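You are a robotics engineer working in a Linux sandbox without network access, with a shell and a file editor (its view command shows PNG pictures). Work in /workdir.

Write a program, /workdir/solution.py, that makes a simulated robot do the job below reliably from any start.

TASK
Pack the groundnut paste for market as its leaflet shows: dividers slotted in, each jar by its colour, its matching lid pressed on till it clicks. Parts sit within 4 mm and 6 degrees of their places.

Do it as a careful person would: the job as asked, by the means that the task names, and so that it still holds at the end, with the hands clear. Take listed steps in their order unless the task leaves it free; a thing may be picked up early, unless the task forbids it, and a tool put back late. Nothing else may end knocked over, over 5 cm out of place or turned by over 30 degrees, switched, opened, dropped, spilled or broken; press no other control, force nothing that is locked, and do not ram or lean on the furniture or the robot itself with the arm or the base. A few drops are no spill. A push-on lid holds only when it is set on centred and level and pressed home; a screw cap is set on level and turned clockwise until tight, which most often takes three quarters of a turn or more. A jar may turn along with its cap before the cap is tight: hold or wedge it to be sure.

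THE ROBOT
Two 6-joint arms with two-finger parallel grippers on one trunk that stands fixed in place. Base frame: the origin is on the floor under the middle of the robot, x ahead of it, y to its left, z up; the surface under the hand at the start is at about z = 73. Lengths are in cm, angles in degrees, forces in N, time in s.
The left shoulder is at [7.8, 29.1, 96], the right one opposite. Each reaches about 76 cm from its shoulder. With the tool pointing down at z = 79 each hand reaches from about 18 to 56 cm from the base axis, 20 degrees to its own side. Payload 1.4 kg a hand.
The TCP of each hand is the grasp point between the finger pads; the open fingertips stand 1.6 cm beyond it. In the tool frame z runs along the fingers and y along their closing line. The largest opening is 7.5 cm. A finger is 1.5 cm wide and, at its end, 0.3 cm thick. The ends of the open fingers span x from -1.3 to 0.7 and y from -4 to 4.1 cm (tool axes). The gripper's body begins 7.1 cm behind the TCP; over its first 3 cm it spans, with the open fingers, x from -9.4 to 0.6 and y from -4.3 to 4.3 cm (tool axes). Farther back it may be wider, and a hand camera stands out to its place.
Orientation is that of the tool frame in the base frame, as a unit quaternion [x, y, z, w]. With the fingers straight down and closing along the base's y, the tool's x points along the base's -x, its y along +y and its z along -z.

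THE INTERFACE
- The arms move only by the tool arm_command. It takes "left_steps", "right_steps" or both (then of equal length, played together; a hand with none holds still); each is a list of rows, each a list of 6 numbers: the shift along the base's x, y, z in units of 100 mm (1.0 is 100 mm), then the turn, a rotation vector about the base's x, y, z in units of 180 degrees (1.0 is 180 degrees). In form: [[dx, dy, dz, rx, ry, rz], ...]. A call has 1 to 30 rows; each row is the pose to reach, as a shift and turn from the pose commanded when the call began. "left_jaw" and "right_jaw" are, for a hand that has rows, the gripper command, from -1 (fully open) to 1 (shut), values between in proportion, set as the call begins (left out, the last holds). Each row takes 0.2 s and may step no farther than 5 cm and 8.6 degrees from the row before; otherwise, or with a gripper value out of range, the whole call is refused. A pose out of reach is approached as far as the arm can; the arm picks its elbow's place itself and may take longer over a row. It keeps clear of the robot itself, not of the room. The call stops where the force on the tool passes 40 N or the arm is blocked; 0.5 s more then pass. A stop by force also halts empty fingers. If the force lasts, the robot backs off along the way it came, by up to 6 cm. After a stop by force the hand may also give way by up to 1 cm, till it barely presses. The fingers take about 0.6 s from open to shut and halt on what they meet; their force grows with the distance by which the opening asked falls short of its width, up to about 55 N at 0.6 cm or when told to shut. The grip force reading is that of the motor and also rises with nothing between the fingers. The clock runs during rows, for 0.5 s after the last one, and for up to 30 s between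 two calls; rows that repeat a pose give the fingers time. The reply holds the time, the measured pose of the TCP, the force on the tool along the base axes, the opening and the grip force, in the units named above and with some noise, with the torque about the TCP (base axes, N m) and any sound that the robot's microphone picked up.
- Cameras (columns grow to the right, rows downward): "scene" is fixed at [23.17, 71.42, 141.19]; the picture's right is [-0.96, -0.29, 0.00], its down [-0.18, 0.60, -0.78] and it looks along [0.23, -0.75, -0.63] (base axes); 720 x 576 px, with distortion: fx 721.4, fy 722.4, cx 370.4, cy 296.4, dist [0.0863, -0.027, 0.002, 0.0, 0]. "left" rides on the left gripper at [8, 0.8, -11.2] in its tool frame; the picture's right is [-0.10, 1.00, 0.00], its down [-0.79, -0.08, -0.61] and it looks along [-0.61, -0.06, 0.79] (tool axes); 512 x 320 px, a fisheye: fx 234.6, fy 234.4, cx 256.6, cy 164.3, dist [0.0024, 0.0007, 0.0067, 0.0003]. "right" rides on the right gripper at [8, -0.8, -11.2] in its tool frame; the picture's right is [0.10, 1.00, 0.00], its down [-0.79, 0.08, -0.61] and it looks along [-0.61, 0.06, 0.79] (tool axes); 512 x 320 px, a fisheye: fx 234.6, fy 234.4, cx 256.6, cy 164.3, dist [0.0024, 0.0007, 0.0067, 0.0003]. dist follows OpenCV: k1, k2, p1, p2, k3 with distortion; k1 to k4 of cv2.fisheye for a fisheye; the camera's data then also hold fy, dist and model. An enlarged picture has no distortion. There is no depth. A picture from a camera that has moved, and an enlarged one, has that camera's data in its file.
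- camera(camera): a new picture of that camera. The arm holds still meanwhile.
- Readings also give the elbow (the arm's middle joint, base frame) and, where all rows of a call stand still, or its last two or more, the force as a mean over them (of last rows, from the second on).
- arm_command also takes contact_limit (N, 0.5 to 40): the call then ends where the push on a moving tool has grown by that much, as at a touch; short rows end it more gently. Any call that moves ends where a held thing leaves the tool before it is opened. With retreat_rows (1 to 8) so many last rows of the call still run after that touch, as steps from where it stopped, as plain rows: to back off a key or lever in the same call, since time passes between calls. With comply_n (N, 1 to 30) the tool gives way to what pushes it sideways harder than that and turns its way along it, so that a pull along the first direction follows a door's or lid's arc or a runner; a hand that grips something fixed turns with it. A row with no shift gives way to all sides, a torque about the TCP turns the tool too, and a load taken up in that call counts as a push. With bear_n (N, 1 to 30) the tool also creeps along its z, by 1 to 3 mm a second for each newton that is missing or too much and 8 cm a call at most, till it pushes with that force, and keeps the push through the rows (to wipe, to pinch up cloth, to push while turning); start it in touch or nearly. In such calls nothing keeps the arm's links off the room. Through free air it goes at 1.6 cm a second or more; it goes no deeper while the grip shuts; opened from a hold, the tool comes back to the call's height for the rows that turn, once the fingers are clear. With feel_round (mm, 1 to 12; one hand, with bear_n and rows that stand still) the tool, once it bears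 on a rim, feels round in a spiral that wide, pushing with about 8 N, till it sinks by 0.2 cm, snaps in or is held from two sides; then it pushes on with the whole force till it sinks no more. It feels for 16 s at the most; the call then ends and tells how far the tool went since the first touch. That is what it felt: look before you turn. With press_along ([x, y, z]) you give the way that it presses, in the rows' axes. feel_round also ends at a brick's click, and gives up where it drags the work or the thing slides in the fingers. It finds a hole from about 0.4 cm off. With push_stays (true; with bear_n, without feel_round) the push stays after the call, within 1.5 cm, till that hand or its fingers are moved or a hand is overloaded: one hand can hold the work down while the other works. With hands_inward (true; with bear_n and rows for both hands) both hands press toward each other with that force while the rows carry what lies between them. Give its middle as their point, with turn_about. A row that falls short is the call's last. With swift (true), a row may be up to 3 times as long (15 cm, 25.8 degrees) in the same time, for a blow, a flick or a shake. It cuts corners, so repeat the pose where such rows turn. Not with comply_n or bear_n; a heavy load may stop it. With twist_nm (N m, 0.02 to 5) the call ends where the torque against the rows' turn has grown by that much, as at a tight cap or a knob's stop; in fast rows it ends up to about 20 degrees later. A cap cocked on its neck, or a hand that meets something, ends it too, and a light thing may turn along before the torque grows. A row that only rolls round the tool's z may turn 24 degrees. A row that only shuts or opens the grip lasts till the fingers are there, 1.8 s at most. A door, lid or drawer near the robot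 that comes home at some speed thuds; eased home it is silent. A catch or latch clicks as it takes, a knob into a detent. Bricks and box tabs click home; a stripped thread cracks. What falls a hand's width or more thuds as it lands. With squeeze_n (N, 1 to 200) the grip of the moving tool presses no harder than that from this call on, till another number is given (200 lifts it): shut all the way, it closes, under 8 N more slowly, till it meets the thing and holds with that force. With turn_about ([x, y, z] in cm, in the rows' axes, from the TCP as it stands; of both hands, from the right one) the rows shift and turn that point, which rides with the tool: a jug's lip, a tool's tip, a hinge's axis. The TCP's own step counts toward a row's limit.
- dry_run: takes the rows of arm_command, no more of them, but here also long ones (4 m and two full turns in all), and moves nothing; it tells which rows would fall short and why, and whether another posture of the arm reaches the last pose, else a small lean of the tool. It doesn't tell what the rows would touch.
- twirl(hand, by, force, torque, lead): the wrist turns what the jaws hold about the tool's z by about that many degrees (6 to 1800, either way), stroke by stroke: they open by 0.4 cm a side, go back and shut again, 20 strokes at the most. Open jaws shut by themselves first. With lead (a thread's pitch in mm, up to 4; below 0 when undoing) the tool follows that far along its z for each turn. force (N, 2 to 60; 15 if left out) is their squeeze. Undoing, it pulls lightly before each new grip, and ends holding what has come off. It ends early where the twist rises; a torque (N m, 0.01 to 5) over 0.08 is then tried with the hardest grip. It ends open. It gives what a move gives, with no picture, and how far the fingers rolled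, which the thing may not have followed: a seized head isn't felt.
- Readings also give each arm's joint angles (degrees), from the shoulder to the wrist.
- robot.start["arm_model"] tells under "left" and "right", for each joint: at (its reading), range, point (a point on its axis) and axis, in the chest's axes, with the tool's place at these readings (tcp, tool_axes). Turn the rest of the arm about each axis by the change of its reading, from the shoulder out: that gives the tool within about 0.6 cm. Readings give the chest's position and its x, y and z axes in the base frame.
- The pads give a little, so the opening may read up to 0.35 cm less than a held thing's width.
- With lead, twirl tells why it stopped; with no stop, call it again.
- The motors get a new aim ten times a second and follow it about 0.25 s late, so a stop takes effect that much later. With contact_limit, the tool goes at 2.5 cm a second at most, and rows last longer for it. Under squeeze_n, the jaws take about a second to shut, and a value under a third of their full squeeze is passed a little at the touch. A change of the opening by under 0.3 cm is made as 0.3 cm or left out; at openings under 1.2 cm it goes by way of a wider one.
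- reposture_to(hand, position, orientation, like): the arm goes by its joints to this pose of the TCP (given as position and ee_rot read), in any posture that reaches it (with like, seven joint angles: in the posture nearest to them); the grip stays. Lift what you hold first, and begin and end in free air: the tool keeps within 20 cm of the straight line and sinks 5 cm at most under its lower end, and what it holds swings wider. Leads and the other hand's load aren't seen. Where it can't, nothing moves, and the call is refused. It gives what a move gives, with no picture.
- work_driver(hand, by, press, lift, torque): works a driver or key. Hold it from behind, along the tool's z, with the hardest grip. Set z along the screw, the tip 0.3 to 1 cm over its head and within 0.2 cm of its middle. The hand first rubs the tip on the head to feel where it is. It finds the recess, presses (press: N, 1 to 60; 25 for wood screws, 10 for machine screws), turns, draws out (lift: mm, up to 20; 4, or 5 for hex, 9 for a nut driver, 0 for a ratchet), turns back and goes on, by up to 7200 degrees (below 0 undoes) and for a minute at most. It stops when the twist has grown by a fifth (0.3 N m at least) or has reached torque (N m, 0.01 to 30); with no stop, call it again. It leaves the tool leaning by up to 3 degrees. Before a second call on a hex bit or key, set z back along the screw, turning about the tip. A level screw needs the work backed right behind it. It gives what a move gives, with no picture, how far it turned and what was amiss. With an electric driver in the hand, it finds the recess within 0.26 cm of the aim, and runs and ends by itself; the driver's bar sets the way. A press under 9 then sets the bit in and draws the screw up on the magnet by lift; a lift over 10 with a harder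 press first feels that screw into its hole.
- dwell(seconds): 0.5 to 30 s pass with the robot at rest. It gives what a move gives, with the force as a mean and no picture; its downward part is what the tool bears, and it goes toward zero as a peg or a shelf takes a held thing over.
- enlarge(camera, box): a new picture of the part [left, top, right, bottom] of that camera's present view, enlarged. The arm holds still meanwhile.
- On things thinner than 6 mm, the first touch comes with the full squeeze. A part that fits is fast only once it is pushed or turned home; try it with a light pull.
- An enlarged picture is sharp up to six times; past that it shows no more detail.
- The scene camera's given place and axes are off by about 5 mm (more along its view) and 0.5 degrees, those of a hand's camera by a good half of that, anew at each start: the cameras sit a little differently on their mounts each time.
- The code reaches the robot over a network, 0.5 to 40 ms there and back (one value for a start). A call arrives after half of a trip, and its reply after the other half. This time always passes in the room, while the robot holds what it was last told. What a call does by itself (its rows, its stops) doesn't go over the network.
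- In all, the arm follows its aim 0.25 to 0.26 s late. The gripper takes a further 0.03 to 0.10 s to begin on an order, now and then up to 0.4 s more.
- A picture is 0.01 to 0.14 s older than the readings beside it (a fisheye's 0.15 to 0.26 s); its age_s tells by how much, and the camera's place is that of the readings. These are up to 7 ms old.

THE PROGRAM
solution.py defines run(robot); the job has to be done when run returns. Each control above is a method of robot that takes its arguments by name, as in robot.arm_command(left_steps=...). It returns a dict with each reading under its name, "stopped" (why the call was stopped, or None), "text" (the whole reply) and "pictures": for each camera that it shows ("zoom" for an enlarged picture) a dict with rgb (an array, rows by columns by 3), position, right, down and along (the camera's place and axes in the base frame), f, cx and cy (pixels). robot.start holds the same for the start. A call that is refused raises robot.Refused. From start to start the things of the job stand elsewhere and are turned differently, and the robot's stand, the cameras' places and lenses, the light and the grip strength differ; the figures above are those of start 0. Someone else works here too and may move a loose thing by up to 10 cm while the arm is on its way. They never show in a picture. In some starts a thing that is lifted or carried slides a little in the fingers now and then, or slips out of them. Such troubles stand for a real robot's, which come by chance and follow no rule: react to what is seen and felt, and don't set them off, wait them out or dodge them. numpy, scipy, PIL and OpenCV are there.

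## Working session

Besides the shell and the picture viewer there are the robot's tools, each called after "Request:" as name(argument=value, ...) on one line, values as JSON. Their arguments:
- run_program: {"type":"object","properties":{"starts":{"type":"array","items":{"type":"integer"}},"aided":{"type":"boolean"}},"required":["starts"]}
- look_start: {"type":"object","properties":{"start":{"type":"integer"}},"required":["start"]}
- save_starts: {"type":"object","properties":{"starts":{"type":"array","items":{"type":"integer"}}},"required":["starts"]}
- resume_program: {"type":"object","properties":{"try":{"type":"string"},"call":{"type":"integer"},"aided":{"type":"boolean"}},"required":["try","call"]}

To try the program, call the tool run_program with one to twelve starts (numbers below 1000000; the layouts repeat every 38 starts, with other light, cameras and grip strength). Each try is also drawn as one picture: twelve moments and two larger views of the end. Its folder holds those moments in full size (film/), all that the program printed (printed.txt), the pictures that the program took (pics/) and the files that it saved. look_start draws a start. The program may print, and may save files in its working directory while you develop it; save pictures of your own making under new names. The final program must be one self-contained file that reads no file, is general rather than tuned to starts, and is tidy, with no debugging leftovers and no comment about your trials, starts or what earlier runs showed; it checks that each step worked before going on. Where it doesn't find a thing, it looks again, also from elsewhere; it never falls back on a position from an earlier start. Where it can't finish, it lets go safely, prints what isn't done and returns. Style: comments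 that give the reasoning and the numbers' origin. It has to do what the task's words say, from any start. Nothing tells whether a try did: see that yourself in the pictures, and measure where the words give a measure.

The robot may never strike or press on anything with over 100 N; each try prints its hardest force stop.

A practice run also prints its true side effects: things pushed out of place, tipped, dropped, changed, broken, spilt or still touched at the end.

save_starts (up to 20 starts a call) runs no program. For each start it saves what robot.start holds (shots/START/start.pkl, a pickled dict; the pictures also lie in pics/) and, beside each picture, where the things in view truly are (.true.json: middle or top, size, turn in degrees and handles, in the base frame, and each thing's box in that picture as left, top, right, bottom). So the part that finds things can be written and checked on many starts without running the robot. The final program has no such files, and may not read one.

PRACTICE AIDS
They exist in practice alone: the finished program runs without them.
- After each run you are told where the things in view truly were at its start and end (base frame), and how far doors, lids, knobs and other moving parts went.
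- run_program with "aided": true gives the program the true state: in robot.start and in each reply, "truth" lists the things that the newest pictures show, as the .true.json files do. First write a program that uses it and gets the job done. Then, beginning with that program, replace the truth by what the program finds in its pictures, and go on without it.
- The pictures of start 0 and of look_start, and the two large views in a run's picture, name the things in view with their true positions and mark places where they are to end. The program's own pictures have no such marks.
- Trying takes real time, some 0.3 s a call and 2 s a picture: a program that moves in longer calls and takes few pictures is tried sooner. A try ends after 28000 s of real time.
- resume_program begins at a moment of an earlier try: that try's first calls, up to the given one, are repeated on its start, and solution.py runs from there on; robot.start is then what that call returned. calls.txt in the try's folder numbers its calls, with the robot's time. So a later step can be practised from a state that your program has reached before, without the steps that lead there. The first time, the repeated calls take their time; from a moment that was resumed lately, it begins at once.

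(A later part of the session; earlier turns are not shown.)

```bash
cd /workdir/dev; cat src/85_fetch.py src/90_job.py
```

```text
# ---------------------------------------------------------------------------
# Bringing near what stands too far
# ---------------------------------------------------------------------------

# The costs of holds that lean by about 37 and 48 degrees. Beyond the first, the camera
# looks too flat to find a slot; beyond the second, it all but touches the table.
HARD_SLOT, HARD_TAKE = 2.2, 6.0
NO_HOLD = 20.0
# Where the crate's walls are whole, between the slots.
WALLS = ([flat(x, s * (CRATE_Y - WIDTH["wall"] / 2), 0) for x in (-CELL_X, 0, CELL_X) for s in (-1, 1)]
         + [flat(s * (CRATE_X - WIDTH["wall"] / 2), y, 0, 90) for y in (-CELL_Y, CELL_Y) for s in (-1, 1)])


def effort(bench, thing, T, opening):
    return min((hold.cost for hold in best_holds(bench, thing, T, opening).values()), default=NO_HOLD)


def later_effort(bench, thing, T):
    """The cost of taking a jar or lid at T once the other jars are all in the crate."""
    with bench.only([other for other in bench.things if other.kind != "jar"] + [Thing("load", bench.crate.T)]):
        return effort(bench, thing, T, FULL_OPENING)


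def way_is_free(bench, thing, goal):
    """Whether the crate or a lid can slide there. Jars and lids need 1 cm to spare, for the fingers."""
    foot = [JAR_R * toward(a) for a in range(0, 360, 30)] if thing.kind in ROUND else list(itertools.product(
        np.linspace(-CRATE_X, CRATE_X, 15), np.linspace(-CRATE_Y, CRATE_Y, 11), [0]))
    swept = np.vstack([apply(between(thing.T, goal, t), foot) + UP for t in np.linspace(0.3, 1, 8)])
    return all(distance(swept, [other]).min() > (1 if other.kind in ROUND else 0.3)
               for other in bench.things if other not in bench.family(thing))


def crate_effort(bench, T, barred):
    """How badly the crate would stand at T: for the hardest divider still to go in, and for the things right behind it."""
    with bench.imagine(bench.crate, T):
        cost = max(effort(bench, Thing(kind, None), T @ seat, LEAVE[kind])
                   for kind, _, seats in STEPS[:2] for seat in bench.open_seats(kind, seats))
        return cost + sum(0.5 * min(10, later_effort(bench, thing, thing.T)) - 0.4 * behind(bench, thing) for thing in barred)


def behind(bench, thing):
    return distance(thing.T[None, :3, 3] + UP, [bench.crate])[0]


def wall_hold(bench, goal):
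    """The best hold of one of the crate's walls that also works at the goal: (wall, hold)."""
    ways = [(np.inf, None, None)]
    for place in WALLS:
        wall = Thing("wall", bench.crate.T @ place, carrier=bench.crate)
        takes = best_holds(bench, wall, wall.T, TAKE["wall"])
        with bench.imagine(bench.crate, goal):
            leaves = best_holds(bench, wall, goal @ place, LEAVE["wall"], list(takes))
        cost, first, second = cheapest(takes, leaves)
        if first and abs(wrap(first.heading - second.heading)) < 45:
            ways.append((cost, wall, first))
    return min(ways, key=lambda way: way[0])[1:]


def plan_shift(bench):
    """Where to slide the crate, within 4.5 cm and 24 degrees of where it stood at first: (goal, wall, hold), or None."""
    start, ranked = upright(bench.crate.T), []
    barred = [thing for thing in bench.things if thing.kind in ROUND and behind(bench, thing) < 9
              and later_effort(bench, thing, thing.T) == NO_HOLD]
    now = crate_effort(bench, start, barred)
    if now < HARD_SLOT and not barred:
        return None
    for length, angle, yaw in itertools.product((1.5, 3, 4.5), range(90, 271, 20), range(-24, 25, 8)):
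        goal = shifted(bench.home, length * toward(angle)) @ flat(0, 0, 0, yaw)
        if way_is_free(bench, bench.crate, goal):
            ranked.append((crate_effort(bench, goal, barred) + length / 20 + abs(yaw) / 60, goal))
    for cost, goal in sorted(ranked, key=lambda entry: entry[0]):
        if cost > now - 0.5:
            break
        wall, hold = wall_hold(bench, goal)
        if hold:
            note("PLAN", "shift", (goal - start)[:2, 3], np.array([wrap(yaw_of(goal) - yaw_of(start)), now, cost]), hold.arm.name, hold.tilt)
            return goal, wall, hold
    return None


def shift_far_crate(bench):
    """A hand can lean along a divider only, which adds little reach across it. Tells whether the crate was moved."""
    plan = plan_shift(bench)
    if not plan:
        return False
    goal, wall, hold = plan
    arm, crate = hold.arm, bench.crate
    with bench.only(bench.things + [wall]):
        grip(bench, wall, hold)
    try:
        motion = goal @ inv(upright(crate.T))
        bench.put_crate(goal)
        bench.loosen_crate(1.0, 4.0)
        arm.ease(motion @ arm.aim, pace=0.3, fade=8, free=False)
    finally:
        let_go(arm, LEAVE["wall"])
    bench.sight_crate(overhead(bench, arm, crate), arm)
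    note("DONE", gap(upright(crate.T), goal))
    return True


def touch(bench, lid, shift):
    """The best way to lay shut fingertips on a lid all along its way: (cost, arm, tool pose, fingertip).

    Rolled on its side the hand can lie much flatter, as its camera is then clear of the table.
    """
    points, radii = hand_points(0)
    others, best = [other for other in bench.things if other is not lid], (np.inf, None, None, None)
    top = upright(lid.T)[:3, 3] + LID_H * UP
    for arm, tilt, roll, swing, short in itertools.product(
            bench.arms, (40, 46, 51, 56, 60, 64), (0, -50, 50, -85, 85), (0, -15, 15, -30, 30), (0, 0.7, 1.4)):
        outward = bearing(top - shoulder(arm.side))
        R = attitude(outward + swing, tilt) @ turn(2, roll)
        tip = points[(points[:72] @ R[2]).argmin()]
        tool = pose(top - short * toward(outward) - R @ tip, R)
        slack = min(arm.slack(tool), arm.slack(shifted(tool, shift)))
        cost = tilt / 20 + abs(roll) / 100 + abs(swing) / 60 + short + max(0, 10 - slack) / 6
        if slack > 0 and cost < best[0]:
            free = min(room(apply(tool, points) + t * shift, radii, others) for t in np.linspace(0, 1, 6))
            cost += 2 * max(0, 1.2 - free)
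            if free > 0.4 and cost < best[0]:
                best = cost, arm, tool, tip
    return best


def plan_drag(bench, lid, now):
    """How to drag a lid to where it is easier to take: (shift, arm, tool pose, fingertip), or None."""
    ranked = []
    for length, angle in itertools.product((4, 7, 10, 13), range(80, 281, 20)):
        goal = shifted(lid.T, length * toward(angle))
        if way_is_free(bench, lid, goal):
            cost = min(later_effort(bench, lid, goal), effort(bench, lid, goal, FULL_OPENING) + RELAY_COST)
            ranked.append((cost + length / 10, length * toward(angle)))
    for cost, shift in sorted(ranked, key=lambda entry: entry[0]):
        if cost > now - 1.5:
            break
        _, arm, tool, tip = touch(bench, lid, shift)
        if arm:
            note("PLAN", "drag", lid.T[:2, 3], np.r_[shift[:2], now, cost], arm.name, round(180 - tilt_of(tool)))
            return shift, arm, tool, tip
    return None


def drag(bench, lid, shift, arm, tool, tip):
    """Shut fingertips reach 5 cm farther than a grasp, and draw along what they press on."""
    call_up(bench, arm)
    travel(arm, raised(tool, 7), opening=FULL_OPENING)
    mapped = lid.T
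    bench.sight([arm.look()], lid, 1.0)
    tool, start = shifted(tool, (lid.T - mapped)[:3, 3] * [1, 1, 0]), lid.T
    arm.jaws(0, rows=7, squeeze_n=20)
    arm.ease(raised(tool, 1.5), fade=12)
    # 5 N is ten times the lid's weight, and too little to tip it from near its edge.
    arm.bear([(raised(tool, height), 0) for height in np.linspace(1.3, -0.3, 10)]
             + [(raised(tool, -0.3), force) for force in np.linspace(0, 5, 8)]
             + [(shifted(tool, t * shift - 0.3 * UP), 5) for t in np.linspace(0, 1, round(norm(shift) / 0.3))]
             + [(shifted(tool, shift - 0.3 * UP), force) for force in np.linspace(5, 0, 8)], tip)
    arm.ease(shifted(tool, shift + 7 * UP), fade=4, free=False)
    arm.jaws(FULL_OPENING)
    lid.T = shifted(start, shift)
    bench.sight([arm.look()], lid, 1.0)
    note("DONE", lid.T[:2, 3])


def put_aside(bench, arm):
    _, _, hold, spot = relay(bench, arm.held, {arm.hold.key: arm.hold})
    if not hold:
        raise Trouble(f"there is no room to put the {arm.held} down")
    set_down(bench, hold, spot)


def fetch_far_thing(bench):
    """Brings near a jar or lid that is too far, or that the full crate would bar. Tells whether it moved anything."""
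    loose = [thing for thing in bench.things if thing.kind in ROUND and not thing.carrier]
    for thing in loose:
        later = later_effort(bench, thing, thing.T)
        if later < HARD_TAKE:
            continue
        takes = best_holds(bench, thing, thing.T, FULL_OPENING)
        now = easiest(takes).cost if takes else NO_HOLD
        if thing.kind == "lid" and now > HARD_TAKE - 1:
            plan = plan_drag(bench, thing, min(later, now + RELAY_COST))
            if plan:
                drag(bench, thing, *plan)
                return True
        if now < later - 1:
            hold = relay(bench, thing, takes)[1]
            if hold:
                note("PLAN", "fetch", thing.T[:2, 3], np.r_[now, later], hold.arm.name, hold.tilt)
                take(bench, thing, hold)
                put_aside(bench, hold.arm)
                return True
    return False


# ---------------------------------------------------------------------------
# The job
# ---------------------------------------------------------------------------

# The task allows 4 mm, and the views from above are good to 1 mm, at worst to 2 mm.
# A jar that keeps coming to rest off its middle is allowed a little more each time.
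WELL_CENTRED, PER_FIX = 0.2, 0.03


def choose(bench, things, seats):
    """Pairs things with seats so that all carries are easy, and gives the one to begin with: (thing, hold, seat)."""
    kind = things[0].kind
    leaves = [best_holds(bench, things[0], bench.crate.T @ seat, LEAVE[kind]) for seat in seats]
    takes = {thing: best_holds(bench, thing, thing.T, TAKE[kind]) for thing in things}
    # The near ones may be what is in the way of the far ones.
    things = [thing for thing in things if takes[thing]]
    if not things:
        raise Trouble(f"a {next(iter(takes))} is out of reach")
    if not all(leaves):
        raise Trouble(f"the place of a {things[0]} is out of reach")
    costs = np.array([[cheapest(takes[thing], holds)[0] for holds in leaves] for thing in things])
    detours = np.add.outer([easiest(takes[thing]).cost for thing in things], [easiest(holds).cost for holds in leaves])
    detours += RELAY_COST + 0.8 if kind in ROUND else 100
    pairs = zip(*linear_sum_assignment(np.minimum(costs, detours)))
    # The far seats come first, as the hand would otherwise have to reach over full ones.
    i, j = max(pairs, key=lambda pair: (bench.crate.T @ seats[pair[1]])[0, 3] + easiest(leaves[pair[1]]).cost)
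    thing = things[i]
    hold = route(bench, thing, takes[thing], leaves[j])[0]
    note("PLAN", thing, thing.T[:2, 3], seats[j][:2, 3], hold.arm.name, hold.tilt, hold.along, round(hold.heading), costs[i, j].round(1))
    return thing, hold, seats[j]


def deliver(bench, arm, seats):
    """Brings the held thing to one of these seats, or to the table if another hold would do much better."""
    thing, key = arm.held, arm.hold.key
    leaves = [best_holds(bench, thing, bench.crate.T @ seat, LEAVE[thing.kind]) for seat in seats]
    seat, holds = min(zip(seats, leaves), key=lambda pair: pair[1][key].cost if key in pair[1] else np.inf)
    _, hold, spot = route(bench, thing, {key: arm.hold}, holds)
    if spot is not None:
        note("RELAY", spot[:2, 3])
        return set_down(bench, hold, spot)
    if thing.kind == "lid":
        return cap(Setting(bench, hold, seat, min(bench.all("jar"), key=lambda jar: gap(jar.seat, seat)[0])))
    return (stand_in if thing.kind in ROUND else slot_in)(Setting(bench, hold, seat))


def straighten(bench):
    """Checks the jars from above, and sets right those that are amiss. Tells whether all were right."""
    inspect(bench)
    amiss = []
    for thing in bench.packed():
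        off = misfit(thing, bench.crate.T @ thing.seat)[0]
        if thing.kind == "jar" and (off[2] > 0.5 or norm(off[:2]) > 0.9):
            thing.seat = None
            raise Trouble(f"a {thing} is not down in its cell")
        # Pressing a lid on shakes the other jars about, so they are centred once all have theirs.
        if thing.kind == "capped" and not bench.all("lid") and norm(off[:2]) > WELL_CENTRED + PER_FIX * thing.fixes:
            amiss.append(thing)
    for thing in amiss:
        thing.fixes += 1
        holds = best_holds(bench, thing, thing.T, TAKE[thing.kind])
        if not holds:
            raise Trouble(f"the {thing} is out of reach")
        hold = easiest(holds)
        note("PLAN", "fix", thing.T[:2, 3], thing.seat[:2, 3], hold.arm.name, hold.tilt, hold.along, round(hold.heading), hold.cost)
        grip(bench, thing, hold)
        centre(Setting(bench, hold.arm.hold, thing.seat))
    return not amiss


def advance(bench, kind, colour, seats):
    """Does the next thing that a step needs. Tells whether the step is done and checked."""
    arm, seats = next((arm for arm in bench.arms if arm.held), None), bench.open_seats(kind, seats)
    if arm and arm.held.kind == "capped":
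        centre(Setting(bench, arm.hold, arm.held.seat))
    elif arm and (arm.held.kind, arm.held.colour) == (kind, colour):
        deliver(bench, arm, seats)
    elif arm:
        put_aside(bench, arm)
    elif not seats:
        # Each divider was checked as it was let go.
        return kind not in ROUND or straighten(bench)
    elif not (fetch_far_thing(bench) if kind in ROUND else shift_far_crate(bench)):
        thing, hold, seat = choose(bench, bench.loose(kind, colour), seats)
        take(bench, thing, hold)
        deliver(bench, hold.arm, [seat])
    return False


def recover(bench, trouble):
    """Gets the hands clear again, and brings the map up to date."""
    if isinstance(trouble, Lost):
        trouble.thing.missing = True
    for arm in bench.arms:
        if arm.held and not holds(arm, arm.held.kind):
            arm.held.missing, arm.held = True, None
        if arm.held and isinstance(trouble, Jammed):
            arm.held.carrier = bench.crate
            let_go(arm, LEAVE[arm.held.kind])
        if lowest(arm, arm.tool) < CRUISE:
            if not arm.held:
                arm.jaws(min(FULL_OPENING, arm.opening + 1.2))
            arm.ease(raised(arm.tool, CRUISE - lowest(arm, arm.tool)), pace=0.6, fade=4, free=False)
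    bench.loosen_crate(0.5, 2.0)
    for thing in bench.things:
        if thing.missing:
            find_again(bench, thing)
            thing.missing = False


def pack(bench, kind, colour, seats):
    """One step of the leaflet. Each trouble is reported, and the step goes on from what is then seen."""
    trouble = None
    for _ in range(8):
        try:
            if trouble:
                recover(bench, trouble)
            if any(advance(bench, kind, colour, seats) for _ in range(16)):
                return
            break
        except Trouble as new:
            print(f"Trouble: {new}.")
            note("trouble", new)
            trouble = new
    raise Trouble(f"the step of the {Thing(kind, None, colour)}s")


def free_hand(bench, arm):
    """What a hand still holds is stood on a free spot, or else on what lies right under it."""
    with contextlib.suppress(Trouble):
        if arm.held.kind in ("jar", "lid"):
            put_aside(bench, arm)
        else:
            arm.glide([raised(arm.tool, TABLE - lowest(arm, arm.tool))], pace=0.4, contact_limit=8)
    if arm.held:
        let_go(arm, LEAVE[arm.held.kind])


def run(robot):
    bench, left = Bench(robot), list(STEPS)
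    try:
        survey(bench)
        while left:
            pack(bench, *left[0])
            del left[0]
        print("The crate is packed.")
    except Trouble as trouble:
        print(f"Gave up on {trouble}. Not done:", ", ".join(f"{Thing(kind, None, colour)}s" for kind, colour, _ in left))
    for arm in sorted(bench.arms, key=lambda arm: not arm.held):
        with contextlib.suppress(Trouble):
            if arm.held:
                free_hand(bench, arm)
            park(arm)
```

```bash
cd /workdir/dev; cat src/70_survey.py dbg.py
```

```text
# ---------------------------------------------------------------------------
# Getting about, and surveying the bench
# ---------------------------------------------------------------------------

# A lidded jar in the crate stands 7.5 cm high, and a plain move may sag by 1 cm.
CRUISE = TABLE + 9.2
# Things of the neighbouring benches stand up to 21 cm high.
ALOFT = TABLE + 28
# High places to look from, each for either arm: how far before the crate, how far
# from it toward the arm's own side, and the lean.
LOOKOUTS = ((24, 12, -8), (4, 16, 8), (13, 3, 0))
MORE_LOOKOUTS = ((14, 24, 0), (24, 0, -15), (0, 5, 15))
COLOURS = ("red", "yellow")


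def lowest(arm, tool):
    """The height of the lowest point of a hand and its load."""
    points, radii = hand_points(arm.opening)
    low = (apply(tool, points)[:, 2] - radii).min()
    if arm.held:
        low = min(low, apply(tool @ arm.grip, arm.held.hull[0].corners)[:, 2].min())
    return low


def travel(arm, goal, **options):
    """Up, over everything in a straight line, and down to the goal."""
    start, poses = arm.aim, []
    joints = inverse(arm.side, start), inverse(arm.side, goal)
    for t in np.linspace(0, 1, 13):
        # The wrist turns as its joints would, so it never passes their limits.
        R = forward(arm.side, joints[0] + t * (joints[1] - joints[0]))[:3, :3]
        T = pose(between(start, goal, t)[:3, 3], R)
        # Between a high and a low place, most of the way is gone high.
        T[2, 3] = min(start[2, 3] + 4 * t * max(0, goal[2, 3] - start[2, 3]),
                      max(start[2, 3], goal[2, 3]), goal[2, 3] + 4 * (1 - t) * max(0, start[2, 3] - goal[2, 3]))
        poses.append(raised(T, max(0, CRUISE - lowest(arm, T))))
    arm.glide(poses + [goal], **options)


def within_reach(arm, goal):
    """A pose to look from, drawn back toward the shoulder as far as the arm needs."""
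    while arm.slack(goal) < 6 and norm((goal[:3, 3] - shoulder(arm.side))[:2]) > 35:
        goal = shifted(goal, unit((shoulder(arm.side) - goal[:3, 3]) * [1, 1, 0]))
    return goal


def park(arm):
    """To the side and high, out of the other arm's way and mostly out of the scene camera's."""
    goal = pose((26, 38 * arm.side, ALOFT), DOWN)
    if gap(arm.aim, goal)[0] > 3:
        travel(arm, goal)


def call_up(bench, arm):
    """Only one arm works at a time."""
    for other in bench.arms:
        if other is not arm:
            park(other)


def lookouts(bench, arms, spots):
    """Views of the bench from one high place after another."""
    for arm, (x, y, tilt) in itertools.product(arms, spots):
        call_up(bench, arm)
        middle = bench.crate.T[:3, 3] if bench.crate else (50, 0)
        travel(arm, within_reach(arm, pose((max(21, middle[0] - x), middle[1] + y * arm.side, ALOFT), attitude(0, tilt))))
        yield Overview(arm.look(wide=True))


def search_views(bench, first):
    """Ever more views for a search: from this arm, the other, further places, and the scene camera."""
    arms = sorted(bench.arms, key=lambda arm: arm is not first)
    yield from lookouts(bench, arms, LOOKOUTS)
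    yield from lookouts(bench, arms, MORE_LOOKOUTS)
    park(arms[1])
    yield Overview(View(bench.robot.camera(camera="scene")["pictures"]["scene"]))


def spot_crate(bench, overviews):
    """Finds the crate by pictures whose camera may yet be some degrees off."""
    crate, best = bench.crate or Thing("crate", flat(0, 0, TABLE)), (0.55, None)
    packed = bench.family(crate)[1:]
    for overview in overviews:
        for _, T in overview.propose([crate])[:2]:
            inside = [(T @ inv(crate.T) @ thing.T, thing.solids) for thing in packed]
            fit = Fit([overview.view], [(T, CRATE)] + inside, [], T[:3, 3] + RIM * UP, spread([2.0, 2.0, 3.0], 1.5))
            note("spot crate", fit)
            if fit.count > 100 and fit.score > best[0]:
                best = fit.score, fit.motion @ T
        if best[0] > 0.66:
            break
    if best[1] is None:
        raise Trouble("the crate is not to be seen")
    if not bench.crate:
        bench.crate = crate
        bench.things.append(crate)
    bench.put_crate(upright(best[1]))
    bench.loosen_crate(2.5, 4.0)


def overhead(bench, arm, thing, swing=0, tilt=10):
    """A picture from so close above a thing that the crate would just fit in."""
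    call_up(bench, arm)
    middle = upright(thing.T)[:3, 3]
    heading = bearing(middle - shoulder(arm.side)) + swing
    goal = within_reach(arm, pose(middle + 15 * UP - (4 + tilt / 3) * toward(heading), attitude(heading, tilt)))
    travel(arm, goal)
    arm.ease(goal, fade=10)
    return arm.look()


def nearest_arm(bench, thing):
    """The arm to look at a thing with; a hand that holds something can't let the other one by."""
    return min(bench.arms, key=lambda arm: (not arm.held, norm(thing.T[:3, 3] - shoulder(arm.side))))


def crate_views(bench):
    """Three views into the crate, each placed by the crate as it shows there."""
    arm, views, seen = nearest_arm(bench, bench.crate), [], []
    for swing in (-50, 0, 50):
        views.append(overhead(bench, arm, bench.crate, swing, 0))
        bench.sight_crate(views[-1], arm)
        seen.append(bench.crate.T)
    return [view.carried(T @ inv(bench.crate.T), []) for view, T in zip(views, seen)]


def inspect(bench):
    """Measures how each jar stands in the crate."""
    views = crate_views(bench)
    for thing in bench.packed():
        if thing.kind == "jar":
            bench.sight(views, thing, 0.2, lean=0.3, lift=0.05)
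        elif thing.kind == "capped":
            # Only the lid's rim is sharp enough for this, and its height is known.
            place = bench.crate.T @ thing.seat
            fit = Fit(views, [(place, thing.solids[-1:])], bench.bodies(thing) + [(place, thing.solids[:-1])],
                      place[:3, 3], spread(0, [0.25, 0.25, 0.02]))
            note("lid of " + str(thing), fit)
            if fit.score < 0.3:
                raise Lost(thing)
            thing.T = fit.motion @ place
    note("inspect", bench)


def calibrate(bench, arm):
    """Looks at the crate from three sides, which tells the arm's joint offsets and its camera's mount."""
    for _ in range(3):
        views = [overhead(bench, arm, bench.crate, swing, tilt) for swing, tilt in ((0, 10), (-50, 25), (50, 5))]
        arm.find_mount(views)
        try:
            for view in views:
                bench.sight_crate(view, arm)
            note("calibrated", arm, bench)
            return
        except Lost:
            spot_crate(bench, search_views(bench, arm))
    raise Lost(bench.crate)


def rack_load(rack):
    """The three dividers as they stand in a full rack."""
    return [Thing(kind, rack.T @ flat(0, y, RACK_FLOOR), carrier=rack)
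            for kind, y in (("long", RACK_PITCH), ("short", 0), ("short", -RACK_PITCH))]


def sightings(bench, overview, family):
    """Where a view shows the first of these things, with the others in it: (evidence, pose)."""
    thing, found = family[0], []
    for likeness, T in overview.propose(family):
        foot = T[:3, 3] + 1.5 * UP
        sight_line = foot + np.outer(np.arange(12), unit(overview.view.T[:3, 3] - foot))
        if thing.kind == "leaflet":
            return [(likeness, T)]
        # What seems to stand in or behind another thing is its label, or a drawing on the leaflet.
        if distance(sight_line, bench.things).min() > 0.5:
            fit = Fit([overview.view], [(T @ inv(thing.T) @ member.T, member.solids) for member in family],
                      bench.bodies(), foot, spread([1, 1, 0 if thing.kind in ROUND else 3], 0.6))
            note("find " + str(thing), fit)
            T = upright(fit.motion @ T)
            # Chance likenesses score up to about 0.45, and true ones about 0.7.
            if fit.score > 0.42 and fit.count > 15 and all(gap(T, other)[0] > 4 for _, other in found):
                found.append((likeness * min(1, (fit.score - 0.4) / 0.25), T))
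    return found


def locate(bench, family, count, known, more):
    """The `count` best attested places of such things, by all known views and as many more as it takes."""
    def weight(place):
        return sum(evidence ** 2 for evidence, _ in place)

    places, apart = [], 4.5 if family[0].kind in ROUND else 10
    for number, overview in enumerate(itertools.chain(known, more), 1):
        for evidence, T in sightings(bench, overview, family):
            near = [place for place in places if gap(place[0][1], T)[0] < apart]
            if not near:
                places.append([])
            (near or places[-1:])[0].append((evidence, T))
        for place in places:
            place.sort(key=lambda sighting: -sighting[0])
        places.sort(key=weight, reverse=True)
        note("places", family[0], [(round(weight(p), 2), len(p), p[0][1][:2, 3]) for p in places])
        if number >= len(known) and len(places) >= count and weight(places[count - 1]) > 0.5:
            break
    if len(places) < count:
        raise Trouble(f"a {family[0]} is not to be seen")
    return [place[0][1] for place in places[:count]]


def survey(bench):
    """Makes the map: first the crate, by which the arms are calibrated, then all the rest."""
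    right = bench.arms[1]
    at_start = [Overview(View(bench.robot.start["pictures"][name])) for name in ("left", "right", "scene")]
    spot_crate(bench, itertools.chain(at_start, search_views(bench, right)))
    known = []
    for arm in bench.arms[::-1]:
        calibrate(bench, arm)
        known += lookouts(bench, [arm], LOOKOUTS)

    def more(views=lookouts(bench, bench.arms, MORE_LOOKOUTS)):
        for overview in views:
            known.append(overview)
            yield overview

    for kind, colour in [("leaflet", None), ("rack", None)] + list(itertools.product(("jar", "lid"), COLOURS)):
        model = Thing(kind, flat(0, 0, TABLE), colour)
        family = [model] + (rack_load(model) if kind == "rack" else [])
        for T in locate(bench, family, 3 if kind in ROUND else 1, list(known), more()):
            thing = Thing(kind, T, colour)
            bench.things += [thing] + (rack_load(thing) if kind == "rack" else [])
    bench.home = upright(bench.crate.T)
    bench.zone = np.array([thing.T[:2, 3] for thing in bench.things if thing.kind != "leaflet"])
    note("map", bench)


def find_again(bench, thing):
    """A thing has been moved or dropped. Those like it can't be told from it, so all are sought."""
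    arm = nearest_arm(bench, thing)
    if thing is bench.crate:
        spot_crate(bench, search_views(bench, arm))
        bench.sight_crate(overhead(bench, arm, thing), arm)
        return
    if norm(thing.T[:2, 3] - bench.crate.T[:2, 3]) < CRATE_X and thing.carrier in (None, bench.crate):
        with contextlib.suppress(Lost):
            bench.sight(crate_views(bench), thing, 0.6, lean=3, lift=1.5)
            thing.carrier = bench.crate
            return
        thing.carrier = thing.seat = None
    thing = thing.carrier or thing
    sought = bench.loose(thing.kind, thing.colour)
    families = [bench.family(other) for other in sought]
    with bench.only([other for other in bench.things if not any(other in family for family in families)]):
        views = search_views(bench, arm)
        places = locate(bench, families[0], len(sought), list(itertools.islice(views, len(LOOKOUTS))), views)
    for other, T in zip(sought, places):
        bench.move(other, T)

# ---- development only
np.set_printoptions(precision=2,suppress=True,linewidth=200)
import pickle,sys,time,traceback,re
_N=[0];_LOG=[];_B=[];_OUT=open('log.txt','w');_T0=time.time()
def _overlay(view,bodies,others):
    im=np.clip(view.rgb[:,:,::-1],0,255).astype('uint8').copy()
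    o=Outline(view,bodies,others)
    if len(o.points):
        px,n,l,_=o.linearise(np.eye(4),np.zeros(3))
        for p,nn,ll,c in zip(px,n,l,o.coloured):
            t=np.array([-nn[1],nn[0]])*min(ll*.15,2)
            cv2.line(im,tuple(((p-t)*16).astype(int)),tuple(((p+t)*16).astype(int)),(0,255,0) if c else (255,255,0),1,16,4)
    return im
def log(*a): print(*a,file=_OUT,flush=True)
_print=print
def print(*a,**k):
    _print(*a,**k)
    if 'file' not in k: _print('PRINT',*a,file=_OUT,flush=True)
def note(*a):
    if len(a)>1 and isinstance(a[1],Fit):
        f=a[1]
        if a[0].startswith('find'): return
        _N[0]+=1
        log(f'    [{_N[0]}] {a[0]} score {f.score:.2f} n {f.count} z {norm(f.z):.1f}',f.spread@f.z)
        im=_overlay(f.views[-1],[(f.motion@T,s) for T,s in f.bodies],f.others)
        cv2.putText(im,f'{_N[0]} {a[0]} {f.score:.2f}',(3,14),0,.5,(0,255,0),1)
        cv2.imwrite(f'f{_N[0]:04d}.jpg',im,[1,80])
    elif a[0]=='calibrated': log('calibrated',a[1].name,a[1].offsets,a[2].state[12:],'mount',(inv(a[1].given_mount)@a[1].mount)[:3,3])
    elif a[0]=='map':
        log('map',' '.join(f'{t}({t.T[0,3]:.0f},{t.T[1,3]:.0f})' for t in a[1].things));snap(a[1])
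    elif a[0]=='inspect':
        b=a[1];L=_truth();C=[flat(*t['centre'][:2],t['foot_top_z'][0],t['yaw']) for t in L if 'crate' in t['name']];o=''
        for t in b.packed():
            if t.kind in ROUND:
                o+=f" {t.kind[0]}{(misfit(t,b.crate.T@t.seat)[0]*10).round().astype(int)}"
                if C: o+=str(min((apply(inv(C[0]@t.seat),q['centre'])[:2]*10 for q in L if 'paste jar' in q['name']),key=norm).round().astype(int))
        log('INSPECT',re.sub(r'\[ ','[',re.sub(' +',' ',o)))
    elif a[0]=='places': _B[1:]=[a]
    elif a[0]=='trouble':
        tb=traceback.extract_tb(a[1].__traceback__);log('TROUBLE',a[1],[(x.name,x.lineno) for x in tb][-4:],'call',_B[0].robot.n)
    elif a[0]=='   misfit': log(' ',*a,_true_misfit(sys._getframe(1).f_locals['self']),_B[0].robot.n)
    elif a[0]=='PLAN': log(*a,'call',_B[0].robot.n);snap(_B[0])
    else: log(' ',*a)
_locate=locate
def locate(*a):
    try: return _locate(*a)
    finally: log('  places',_B[-1][1],' '.join(f'{w:.1f}x{n}({p[0]:.0f},{p[1]:.0f})' for w,n,p in _B[-1][2][:5]))
_play=Arm.play
def _p(self,path,opening=None,**o):
    try:_play(self,path,opening,**o)
    finally:
        r=self.reply;t=r['text']
        _LOG.append((self.side,self.rest.copy(),self.joints.copy(),r[self.name+'_wrist_force'],r[self.name+'_ft_torque'],r['clock'],len(path),bool(self.held)))
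        snd=[l for l in t.split('\n') if 'heard' in l.lower()]
        if snd or r['stopped']: log('  SOUND/STOP',snd,r['stopped'],r['clock'],'call',self.robot.n)
Arm.play=_p
class Proxy:
    def __init__(s,r): s.r=r;s.n=0;s.start=r.start;s.Refused=r.Refused;s.truth=None
    def __getattr__(s,k):
        f=getattr(s.r,k)
        def g(**a):
            s.n+=1;r=f(**a);s.truth=r.get('truth') or s.truth;return r
        return g
_init=Bench.__init__
def _i(self,robot): _init(self,robot);_B[:1]=[self]
Bench.__init__=_i
def snap(b,prefix='s',**extra):
    T=b.things;ix=lambda t:None if t is None else T.index(t)
    seats=[s for st in STEPS for s in st[2]]
    d=dict(n=b.robot.n,state=b.state,cov=b.cov,zone=b.zone,home=b.home,things=[(t.kind,t.T,t.colour,ix(t.carrier),next((i for i,s in enumerate(seats) if s is t.seat),None)) for t in T],
      arms=[(a.rest,a.unsure,a.mount,a.given_mount,ix(a.held),a.grip,a.hold and (a.hold.kind,a.hold.tilt,a.hold.along,a.hold.heading)) for a in b.arms])
    pickle.dump(dict(d,**extra),open(f'{prefix}{b.robot.n}.pkl','wb'))
def unsnap(robot,path):
    d=pickle.load(open(path,'rb'));st=robot.start;seats=[s for x in STEPS for s in x[2]]
    pic=dict(position=(0,0,0),right=(1,0,0),down=(0,1,0),along=(0,0,1),f=1,cx=0,cy=0,rgb=np.zeros((4,4,3)))
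    robot.start=dict(st,pictures=dict(left=pic,right=pic));b=Bench(robot);b.state[:]=d['state'];b.cov=d['cov'];b.zone=d['zone'];b.home=d.get('home');robot.n=d['n']
    b.things=[Thing(k,T,c) for k,T,c,_,_ in d['things']];b.crate=b.all('crate')[0]
    for t,(_,_,_,c,s) in zip(b.things,d['things']): t.carrier=None if c is None else b.things[c];t.seat=None if s is None else seats[s]
    for a,(a.rest,a.unsure,a.mount,a.given_mount,h,a.grip,ho) in zip(b.arms,d['arms']):
        a.held=None if h is None else b.things[h];a.hold=ho and Hold(ho[0],(a,ho[1],ho[2]),ho[3])
    return b
def _truth():
    L=_B[0].robot.truth
    return (L['things'] if isinstance(L,dict) else L) or []
_look=Arm.look
def _l(self,wide=False):
    v=_look(self,wide);b=_B[0]
    if len(b.things)>10 and not wide:
        f=sys._getframe(1);snap(b,'L',arm=self.name,joints=v.joints,opening=self.opening,truth=_truth(),who=(f.f_code.co_name,f.f_back.f_code.co_name,f.f_back.f_back.f_code.co_name),pushed=f.f_locals.get('pushed'),N=_N[0])
    return v
Arm.look=_l
def _true_misfit(s):
    L=_truth();k=s.thing.kind
    C=[flat(*t['centre'][:2],t['foot_top_z'][0],t['yaw']) for t in L if 'crate' in t['name']]
    def near(kind,p): return min((t for t in L if kind in t['name'] and 'rack' not in t['name']),key=lambda t:norm(t['centre']-p),default=None)
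    h=(3.1 if k=='capped' else s.thing.height/2);t=near('jar' if k=='capped' else k,apply(s.thing.T,h*UP))
    if not C or not t: return ''
    P=C[0]@s.seat
    if s.jar: P[:3,3]=near('jar',apply(s.jar.T,3.1*UP))['centre']+UP*(LID_SEAT-3.1)
    return f"TRUE {apply(inv(P),t['centre'])-h*UP} tilt {t['tilt']} dz {np.diff(t['foot_top_z'])[0]-2*h:.1f} EST {apply(inv(s.place)@s.thing.T,h*UP)-h*UP}"
def judge(robot):
    if not robot.truth: return
    b=_B[0];a=b.arms[1]
    try: list(lookouts(b,[a],[(10,0,0)]))
    except Exception as e: log('judge',e)
    L=robot.truth;L=L['things'] if isinstance(L,dict) else L
    C=[flat(*t['centre'][:2],TABLE,t['yaw']) for t in L if 'crate' in t['name']]
    if not C: return log('JUDGE no crate')
    o='';n=0
    for t in L:
        k=[k for k in('long','short','lid','jar') if k in t['name']]
        if not k or 'rack' in t['name']: continue
        k=k[0];p=apply(inv(C[0]),t['centre'])-UP*{'jar':JAR_H,'lid':LID_H}.get(k,BOARD_H)/2
        e=min((p-s[:3,3] for st in STEPS if st[0]==k for s in st[2]),key=norm)
        if norm(e)<3: n+=1;o+=f' {k[0]}{norm(e[:2])*10:.0f}/{e[2]*10:.0f}'+('!' if norm(e)>.37 else '')
    log('JUDGE',n,o);park(a)
def guarded(f):
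    def run(robot):
        robot=Proxy(robot)
        try: f(robot)
        except Exception as e:
            tb=traceback.extract_tb(e.__traceback__);print('FAILED',repr(e),[(x.name,x.lineno) for x in tb][-5:])
        judge(robot)
        pickle.dump(_LOG,open('log.pkl','wb'));log('END calls',robot.n,'clock',_LOG[-1][5] if _LOG else 0,'real',round(time.time()-_T0),'cpu',round(time.process_time()))
    return run
run=guarded(run)
```

```bash
cd /workdir/dev; cat src/30_vision.py src/35_search.py
```

```text
# ---------------------------------------------------------------------------
# Fitting solids to pictures
# ---------------------------------------------------------------------------

class View:
    """A picture with its camera's pose (x right, y down, z along)."""

    def __init__(self, picture):
        axes = np.array([picture["right"], picture["down"], picture["along"]], float).T
        self.T = pose(picture["position"], Rotation.from_matrix(axes).as_matrix())
        self.f = np.array([picture["f"], picture.get("fy", picture["f"])], float)
        self.centre = np.array([picture["cx"], picture["cy"]], float)
        self.dist, self.model = picture.get("dist"), picture.get("model")
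        self.rgb = cv2.GaussianBlur(np.asarray(picture["rgb"], np.float32), (0, 0), 0.7)
        self.size = np.array(self.rgb.shape[1::-1])
        # Of a hand's camera: the arm's joint readings, and the bodies of the hand.
        self.joints, self.hand = None, []

    def project(self, points):
        """Pixels of points of the base frame; those behind the camera land far outside."""
        Y = apply(inv(self.T), points)
        xy = Y[..., :2] / np.maximum(Y[..., 2:], 0.05)
        r2 = np.minimum((xy ** 2).sum(-1, keepdims=True), 400)
        if self.model == "fisheye":
            angle = np.arctan(np.sqrt(r2))
            xy = unit(xy) * angle * (1 + sum(k * angle ** (2 * i + 2) for i, k in enumerate(self.dist)))
        elif self.dist is not None:
            k1, k2, p1, p2, k3 = self.dist
            r2, x, y = np.minimum(r2, 1), xy[..., :1], xy[..., 1:]
            xy = xy * (1 + k1 * r2 + k2 * r2 ** 2 + k3 * r2 ** 3) + np.concatenate(
                [2 * p1 * x * y + p2 * (r2 + 2 * x * x), p1 * (r2 + 2 * y * y) + 2 * p2 * x * y], -1)
        return np.where(Y[..., 2:] > 0.5, xy * self.f + self.centre, -1e4)

    def carried(self, tool, bodies):
        """This view in the frame of the tool that took it, with the bodies that then stood round."""
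        view = copy.copy(self)
        view.T, view.hand = inv(tool) @ self.T, [(inv(tool) @ T, solids) for T, solids in self.hand + bodies]
        return view

    def inside(self, pixels, margin=0):
        return ((pixels >= margin) & (pixels <= self.size - 1 - margin)).all(-1)


def sample(image, pixels):
    """The image's values at an array of pixels (any shape, x and y last)."""
    flat_pixels = pixels.reshape(-1, 2).astype(np.float32)
    # cv2.remap takes maps of under 32767 rows and columns, so they are folded.
    padded = np.zeros((-(-len(flat_pixels) // 1024) * 1024, 2), np.float32)
    padded[:len(flat_pixels)] = flat_pixels
    values = cv2.remap(image, padded.reshape(-1, 1024, 2), None, cv2.INTER_LINEAR, borderMode=cv2.BORDER_REPLICATE)
    return values.reshape(len(padded), -1)[:len(flat_pixels)].reshape(pixels.shape[:-1] + image.shape[2:])


def features(rgb):
    """Log brightness and the two log colour ratios; the 8 calms the grain of dark pixels."""
    r, g, b = np.moveaxis(np.log(rgb + 8.0), -1, 0)
    return np.stack([(r + g) / 2, r - g, g - b], -1)


def cast(scene, eye, rays):
    """What each ray meets first in a scene of (pose, solids): distance, stuff, normal, index of the body."""
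    far = np.full(len(rays), np.inf)
    stuff, normal, body = np.zeros(len(rays), int), np.tile(UP, (len(rays), 1)), np.full(len(rays), -1)
    for index, (T, solids) in enumerate(scene):
        local_eye, local_rays = apply(inv(T), eye), rays @ T[:3, :3]
        for solid in solids:
            t, n = solid.hit(local_eye, local_rays)
            nearer = t < far
            if nearer.any():
                far[nearer], normal[nearer], body[nearer] = t[nearer], n[nearer] @ T[:3, :3].T, index
                stuff[nearer] = np.where(n[nearer, 2] > 0.9, STUFF_ID[solid.top], STUFF_ID[solid.stuff])
    return far, stuff, normal, body


class Outline:
    """The edges of some bodies that a view should show, and the change of colour across each."""

    def __init__(self, view, bodies, others):
        eye = view.T[:3, 3]
        points, tangents, outward = [], [], []
        for T, solids in bodies:
            local_eye = apply(inv(T), eye)
            for solid in solids:
                X, t, n1, n2, bevel = solid.edges(local_eye)
                sight = unit(X - local_eye)
                front1, front2 = (n1 * sight).sum(1) < 1e-3, (n2 * sight).sum(1) < 1e-3
                # A rounded edge shows where the line of sight grazes it or, seen
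                # from the front, in the middle of its rounding.
                out = unit(np.cross(sight, t))
                out *= np.sign((out * (n1 + n2)).sum(1))[:, None]
                out = np.where((front1 & front2)[:, None], unit(n1 + n2), out)
                X, corner = X + bevel * (out - n1 - n2), X + 0.02 * (n1 + n2)
                points.append(apply(T, X[front1 | front2]))
                tangents.append(t[front1 | front2] @ T[:3, :3].T)
                outward.append(apply(T, corner[front1 | front2]))
        X, t, corner = np.vstack(points), np.vstack(tangents), np.vstack(outward)
        scene = list(bodies) + list(others) + view.hand
        keep = np.flatnonzero(view.inside(view.project(X), 4))
        keep = keep[cast(scene, eye, unit(corner[keep] - eye))[0] > norm(corner[keep] - eye, axis=1) - 0.2]
        # Coinciding edges of touching solids count once.
        keep = keep[np.unique(np.round(np.c_[X[keep] / 0.12, abs(t[keep]) * 2]), axis=0, return_index=True)[1]]
        X, t = X[keep], t[keep]
        depth = norm(X - eye, axis=1)
        across = np.cross(unit(X - eye), t)
        slant = norm(across, axis=1)
        aside = unit(across) * np.maximum(0.09, 1.5 * depth / view.f[0])[:, None]
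        (far_a, stuff_a, normal_a, body_a), (far_b, stuff_b, normal_b, body_b) = (
            cast(scene, eye, unit(X + s * aside - eye)) for s in (-1, 1))
        own = ((body_a >= 0) & (body_a < len(bodies))) | ((body_b >= 0) & (body_b < len(bodies)))
        with np.errstate(invalid="ignore"):
            differs = (stuff_a != stuff_b) | ((normal_a * normal_b).sum(1) < 0.6) | (abs(far_a - far_b) > 1.5)
        keep = (own & differs & (np.minimum(far_a, far_b) > depth - 2.0) & (slant > 0.2)
                & (stuff_a != STUFF_ID["hidden"]) & (stuff_b != STUFF_ID["hidden"]))
        self.view, self.points, self.tangents, self.aside = view, X[keep], t[keep], aside[keep]
        self.step = CHROMA[stuff_b[keep]] - CHROMA[stuff_a[keep]]
        self.coloured = norm(self.step, axis=1) > 0.4
        # Bare wood is brighter than the table and the fingers; elsewhere the sign is unknown.
        light = [np.isin(s[keep], (STUFF_ID["pale"], STUFF_ID["wood"])) for s in (stuff_a, stuff_b)]
        pale_top = [(s[keep] == STUFF_ID["pale"]) & (n[keep, 2] > 0.8) for s, n in ((stuff_a, normal_a), (stuff_b, normal_b))]
        dark = [s[keep] == STUFF_ID["dark"] for s in (stuff_a, stuff_b)]
        self.sign = np.sign(pale_top[1] * 1.0 - pale_top[0] + (light[1] & dark[0]) - (light[0] & dark[1]))

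    def linearise(self, motion, pivot):
        """Pixels, edge normals, edge lengths and the pixels' change with a further twist."""
        X = apply(motion, self.points)
        pixels = self.view.project(X)
        along = self.view.project(X + self.tangents @ motion[:3, :3].T * 0.05) - pixels
        normals = unit(along[:, ::-1] * [-1, 1])
        normals *= np.sign(((self.view.project(X + self.aside) - pixels) * normals).sum(1))[:, None]
        change = np.stack([(self.view.project(apply(twist(e * 0.01, pivot), X)) - pixels) / 0.01 for e in np.eye(6)], -1)
        return pixels, normals, norm(along, axis=1) * EDGE_STEP / 0.05, change

    def match(self, jump):
        """How well a jump of features (..., edges, 3) suits each edge, from 0 to 1."""
        size = np.maximum((self.step ** 2).sum(1), 1e-6)
        by_colour = np.clip((jump[..., 1:] * self.step).sum(-1) / size / 0.5, 0, 1)
        contrast = np.where(self.sign == 0, norm(jump, axis=-1), jump[..., 0] * self.sign)
        return np.where(self.coloured, by_colour, np.clip(contrast / 0.3, 0, 1) * np.where(self.sign == 0, 0.4, 0.7))

    def peaks(self, pixels, normals, lengths, reach):
        """The four best steps of colour across each edge within reach: offsets (px) and weights."""
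        offsets = np.arange(-reach - 3, reach + 4)
        along = normals[:, ::-1] * [-1, 1] * np.minimum(lengths, 14)[:, None]
        grid = (pixels[:, None, None] + offsets[:, None, None] * normals[:, None, None]
                + np.linspace(-0.4, 0.4, 5)[:, None] * along[:, None, None])
        profile = sample(self.view.rgb, grid).mean(2)
        slope = norm(profile[:, 2:] - profile[:, :-2], axis=-1)[:, 1:-1]
        before, here, after = slope[:, :-2], slope[:, 1:-1], slope[:, 2:]
        tone = features(profile)
        weight = self.match((tone[:, 5:-1] - tone[:, 1:-5]).transpose(1, 0, 2)).T
        weight = weight * ((here >= before) & (here > after)) * self.view.inside(grid[:, 3:-3, 2], 2)
        exact = offsets[3:-3] + np.clip(0.5 * (after - before) / np.maximum(2 * here - before - after, 1e-6), -0.5, 0.5)
        best = np.argsort(-weight, 1)[:, :4]
        return np.take_along_axis(exact, best, 1), np.take_along_axis(weight, best, 1)


class Fit:
    """Finds the common motion of some bodies that lays their edges on those in the views.

    The motion is a twist about the pivot. `spread` (6 x k) holds its independent
    standard deviations as columns, so a fit can be tied to a plane or an axis.
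    `others` are bodies that stay put and only hide things or lie behind them.
    """

    def __init__(self, views, bodies, others, pivot, spread, seed=0):
        self.views, self.bodies, self.others, self.pivot, self.spread = views, bodies, others, pivot, spread
        self.z = np.zeros(spread.shape[1])      # the motion, in units of the spread's columns
        self.cov = np.eye(len(self.z))
        self.score, self.count = 0.0, 0         # the share and the number of the edge pieces that were found
        self._search(np.random.default_rng(seed))
        for reach in (7, 4):
            self._refine(reach)

    @property
    def motion(self):
        return twist(self.spread @ self.z, self.pivot)

    def _outlines(self):
        moved = [(self.motion @ T, solids) for T, solids in self.bodies]
        return [o for o in (Outline(view, moved, self.others) for view in self.views) if len(o.points)]

    def _linearise(self, outline):
        pixels, normals, lengths, change = outline.linearise(np.eye(4), self.pivot + (self.spread @ self.z)[3:])
        return pixels, normals, lengths, change @ self.spread

    def _search(self, rng):
        """Cross-entropy search: draw motions, keep the best, and look at ever finer detail."""
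        root = np.eye(len(self.z)) * 1.3
        tones = {id(view): features(view.rgb) for view in self.views}
        for stage in range(9):
            if stage % 3 == 0:
                start = self.z
                found = [(o, *self._linearise(o)) for o in self._outlines()]
            if not found:
                return
            draws = self.z + rng.standard_normal((400, len(self.z))) @ root.T
            draws[0] = self.z
            total, edges = np.zeros(len(draws)), 0
            for outline, pixels, normals, _, change in found:
                scatter = np.median(norm(np.einsum("ni,nij->nj", normals, change) @ root, axis=1))
                width = float(np.clip(scatter * 0.35, 1.5, 7))
                tone = cv2.GaussianBlur(tones[id(outline.view)], (0, 0), width * 0.6)
                at = pixels + (change @ (draws - start).T).transpose(2, 0, 1)
                jump = sample(tone, at + width * normals) - sample(tone, at - width * normals)
                total += (outline.match(jump) * outline.view.inside(at)).sum(1)
                edges += len(pixels)
            total = total / edges - 0.002 * (draws ** 2).sum(1)
            best = draws[np.argsort(-total)[:30]]
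            self.z = best[:12].mean(0)
            root = np.linalg.cholesky(0.8 * np.atleast_2d(np.cov(best.T)) + 0.2 * root @ root.T)

    def _refine(self, reach):
        """Least squares on the nearest suitable steps of colour, with a window that narrows."""
        rows, offsets, weights, ideal = [], [], [], []
        for outline in self._outlines():
            pixels, normals, lengths, change = self._linearise(outline)
            offset, weight = outline.peaks(pixels, normals, lengths, reach)
            rows.append(np.einsum("ni,nij->nj", normals, change))
            offsets.append(offset)
            weights.append(weight)
            ideal.append(np.where(outline.coloured, 1.0, np.where(outline.sign == 0, 0.4, 0.7)))
        if not rows:
            self.score, self.count = 0.0, 0
            return
        J, offset, weight, ideal = np.vstack(rows), np.vstack(offsets), np.vstack(weights), np.concatenate(ideal)
        step = np.zeros(len(self.z))
        for window in np.geomspace(reach / 2, 0.9, 8):
            miss = offset - (J @ step)[:, None]
            share = weight * np.exp(-0.5 * (miss / window) ** 2)
            trust = share.max(1) * share.sum(1) / (share.sum(1) + 0.05) / max(window, 1.2) ** 2
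            target = (share * offset).sum(1) / np.maximum(share.sum(1), 1e-9)
            info = J.T @ (J * trust[:, None]) + np.eye(len(self.z))
            step = np.linalg.solve(info, J.T @ (trust * target) - self.z)
        self.z, self.cov = self.z + step, inv(info)
        found = (weight * (abs(offset - (J @ step)[:, None]) < 1.6)).max(1)
        self.score, self.count = found.sum() / (ideal.sum() + 2), int((found > 0.2).sum())


def spread(turns, shifts):
    """Independent deviations about and along the base's axes, as columns; zeros are left out."""
    columns = np.diag(np.r_[np.broadcast_to(turns, 3), np.broadcast_to(shifts, 3)].astype(float))
    return columns[:, columns.any(0)]


def best_fit(views, bodies, others, pivot, spreads, enough):
    """Fits within ever wider spreads until the score is enough. Gives the best fit and its spread's index.

    Too narrow a spread may lay the edges on neighbouring ones, which shows as a
    middling score or as a motion of many standard deviations.
    """
    ranked = []
    for index, columns in enumerate(spreads):
        fit = Fit(views, bodies, others, pivot, columns, index)
        ranked.append((fit.score - 0.004 * max(0, fit.z @ fit.z - 9) - 0.02 * index, fit, index))
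        if ranked[-1][0] > enough:
            break
    return max(ranked, key=lambda entry: entry[0])[1:]


# ---------------------------------------------------------------------------
# Searching the whole bench for likely places, which a fit then has to confirm
# ---------------------------------------------------------------------------

GRID = 0.4
# All of the table that an arm can reach, and a little more.
GROUND = np.dstack(np.meshgrid(np.arange(10, 90, GRID), np.arange(-52, 52, GRID), [TABLE], indexing="ij"))


def strip(first, last, y):
    return [(x, y) for x in np.arange(first, last + 0.01, GRID)]


def rings(*radii):
    return [radius * toward(a)[:2] for radius in radii for a in range(0, 360, 15)]


def signs(thing, *load):
    """What a thing looks like from above: (look, height, spots, the share of them that must look so)."""
    kind, colour = thing.kind, thing.colour
    if kind in ("lid", "capped"):
        return [(colour, thing.height, rings(0.8, 1.6, 2.3), 1.0), ("not " + colour, thing.height, rings(3.3), 0.7)]
    if kind == "jar":
        # Rays to the plane of the label's lower edge cross the label on the near side only.
        return [("grey", JAR_H, rings(0.7, 1.3, 1.8), 1.0), ("not grey", JAR_H, rings(2.7), 1.0),
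                (colour, LABEL[0] + 0.3, rings(1.7, 2.4), 0.3)]
    if kind == "crate":
        x, y = CRATE_X - 0.5, CRATE_Y - WALL / 2
        return [("near red", RIM, strip(-x, x, y), 1.0), ("near yellow", RIM, strip(-x, x, -y), 1.0),
                ("not near red", RIM, strip(-x - 4, -x - 2, y) + strip(x + 2, x + 4, y) + strip(-x, x, y - 3), 1.0),
                ("not near yellow", RIM, strip(-x, x, 3 - y) + strip(-x, x, -y - 5), 1.0)]
    if kind == "leaflet":
        edge = [(0, y) for y in np.arange(-LEAFLET_Y, LEAFLET_Y, GRID)]
        beyond = [(0.6, s * (LEAFLET_Y + y)) for s in (-1, 1) for y in (0.8, 1.2, 1.6)]
        return [("paper", 0.3, np.add(edge, (0.6, 0)), 1.0), ("not paper", 0, np.add(edge, (-0.6, 0)), 1.0),
                ("not paper", 0.3, beyond, 1.0)]
    # A rack shows by the top edges of the dividers in it.
    top, edges, beside = RACK_FLOOR + BOARD_H, [], []
    for divider in load:
        half, y = LENGTH[divider.kind] / 2 - 0.3, (inv(thing.T) @ divider.T)[1, 3]
        edges.append(("near pale", top, strip(-half, half, y), 1.0))
        beside += strip(-half, half, y + 1.4) + strip(-half, half, y - 1.4)
        edges.append(("not pale", top, [(s * (half + x), y) for s in (-1, 1) for x in (1.5, 3.0)], 0.7))
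    return edges + [("not pale", top, beside, 0.45)]


class Overview:
    """Lays a view onto level planes and slides the signs of a thing over them."""

    def __init__(self, view):
        self.view = view
        # Colours are judged against the table's, which takes out the light and the camera's cast.
        tone, pixels = features(view.rgb), view.project(GROUND[30:140:3, 40:220:3])
        ground = sample(tone, pixels[view.inside(pixels)])
        ground = ground[ground[:, 1] > 0.1]
        light, red, yellow = np.moveaxis(tone - (np.median(ground, 0) if len(ground) else 0), -1, 0)

        def over(value, low, high):
            return np.clip((value - low) / (high - low), 0, 1).astype(np.float32)

        # The limits lie halfway between the colours measured on the table and on each stuff.
        grey = over(-red, 0.07, 0.17) * over(-yellow, 0.03, 0.15)
        self.looks = {"red": over(red, 0.2, 0.4) * over(-yellow, -0.4, -0.2), "yellow": over(yellow, 0.35, 0.6),
                      "grey": grey, "paper": grey * over(light, 0.3, 0.6),
                      "pale": over(light, 0.3, 0.55) * over(yellow, -0.15, -0.05) * over(-yellow, -0.7, -0.5)}

    def layer(self, look, height):
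        pixels = self.view.project(GROUND + height * UP)
        words = look.split()
        layer = sample(self.looks[words[-1]], pixels) * self.view.inside(pixels)
        if "near" in words:
            layer = cv2.dilate(layer, np.ones((3, 3)))
        return 1 - layer if "not" in words else layer

    def propose(self, family):
        """The likeliest poses of the first of these things, best first, as (likeness, pose)."""
        kind = family[0].kind
        groups = [(self.layer(look, height), np.array(spots), share) for look, height, spots, share in signs(*family)]
        yaws = (0,) if kind in ROUND else np.arange(-8, 9, 1) if kind == "leaflet" else np.arange(-180, 180, 4)
        best, best_yaw = np.zeros(GROUND.shape[:2], np.float32), np.zeros(GROUND.shape[:2])
        for yaw in yaws:
            likeness = 1.0
            for layer, spots, share in groups:
                cells = np.rint(spots @ turn(2, yaw)[:2, :2].T / GRID).astype(int)
                reach = abs(cells).max()
                kernel = np.zeros((2 * reach + 1,) * 2, np.float32)
                np.add.at(kernel, tuple((cells + reach).T), 1 / len(cells))
                likeness = likeness * np.minimum(cv2.filter2D(layer, -1, kernel, borderType=cv2.BORDER_CONSTANT) / share, 1)
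            best_yaw[likeness > best] = yaw
            best = np.maximum(best, likeness)
        found = []
        while len(found) < 6 and best.max() > 0.25:
            spot = GROUND.reshape(-1, 3)[best.argmax()]
            away = norm(GROUND - spot, axis=-1)
            # The middle of a flat peak.
            peak = GROUND[(away < 1.5) & (best > 0.95 * best.max())].mean(0)
            found.append((best.max(), flat(*peak, best_yaw.flat[best.argmax()])))
            best[away < 3.5] = 0
        return found
```

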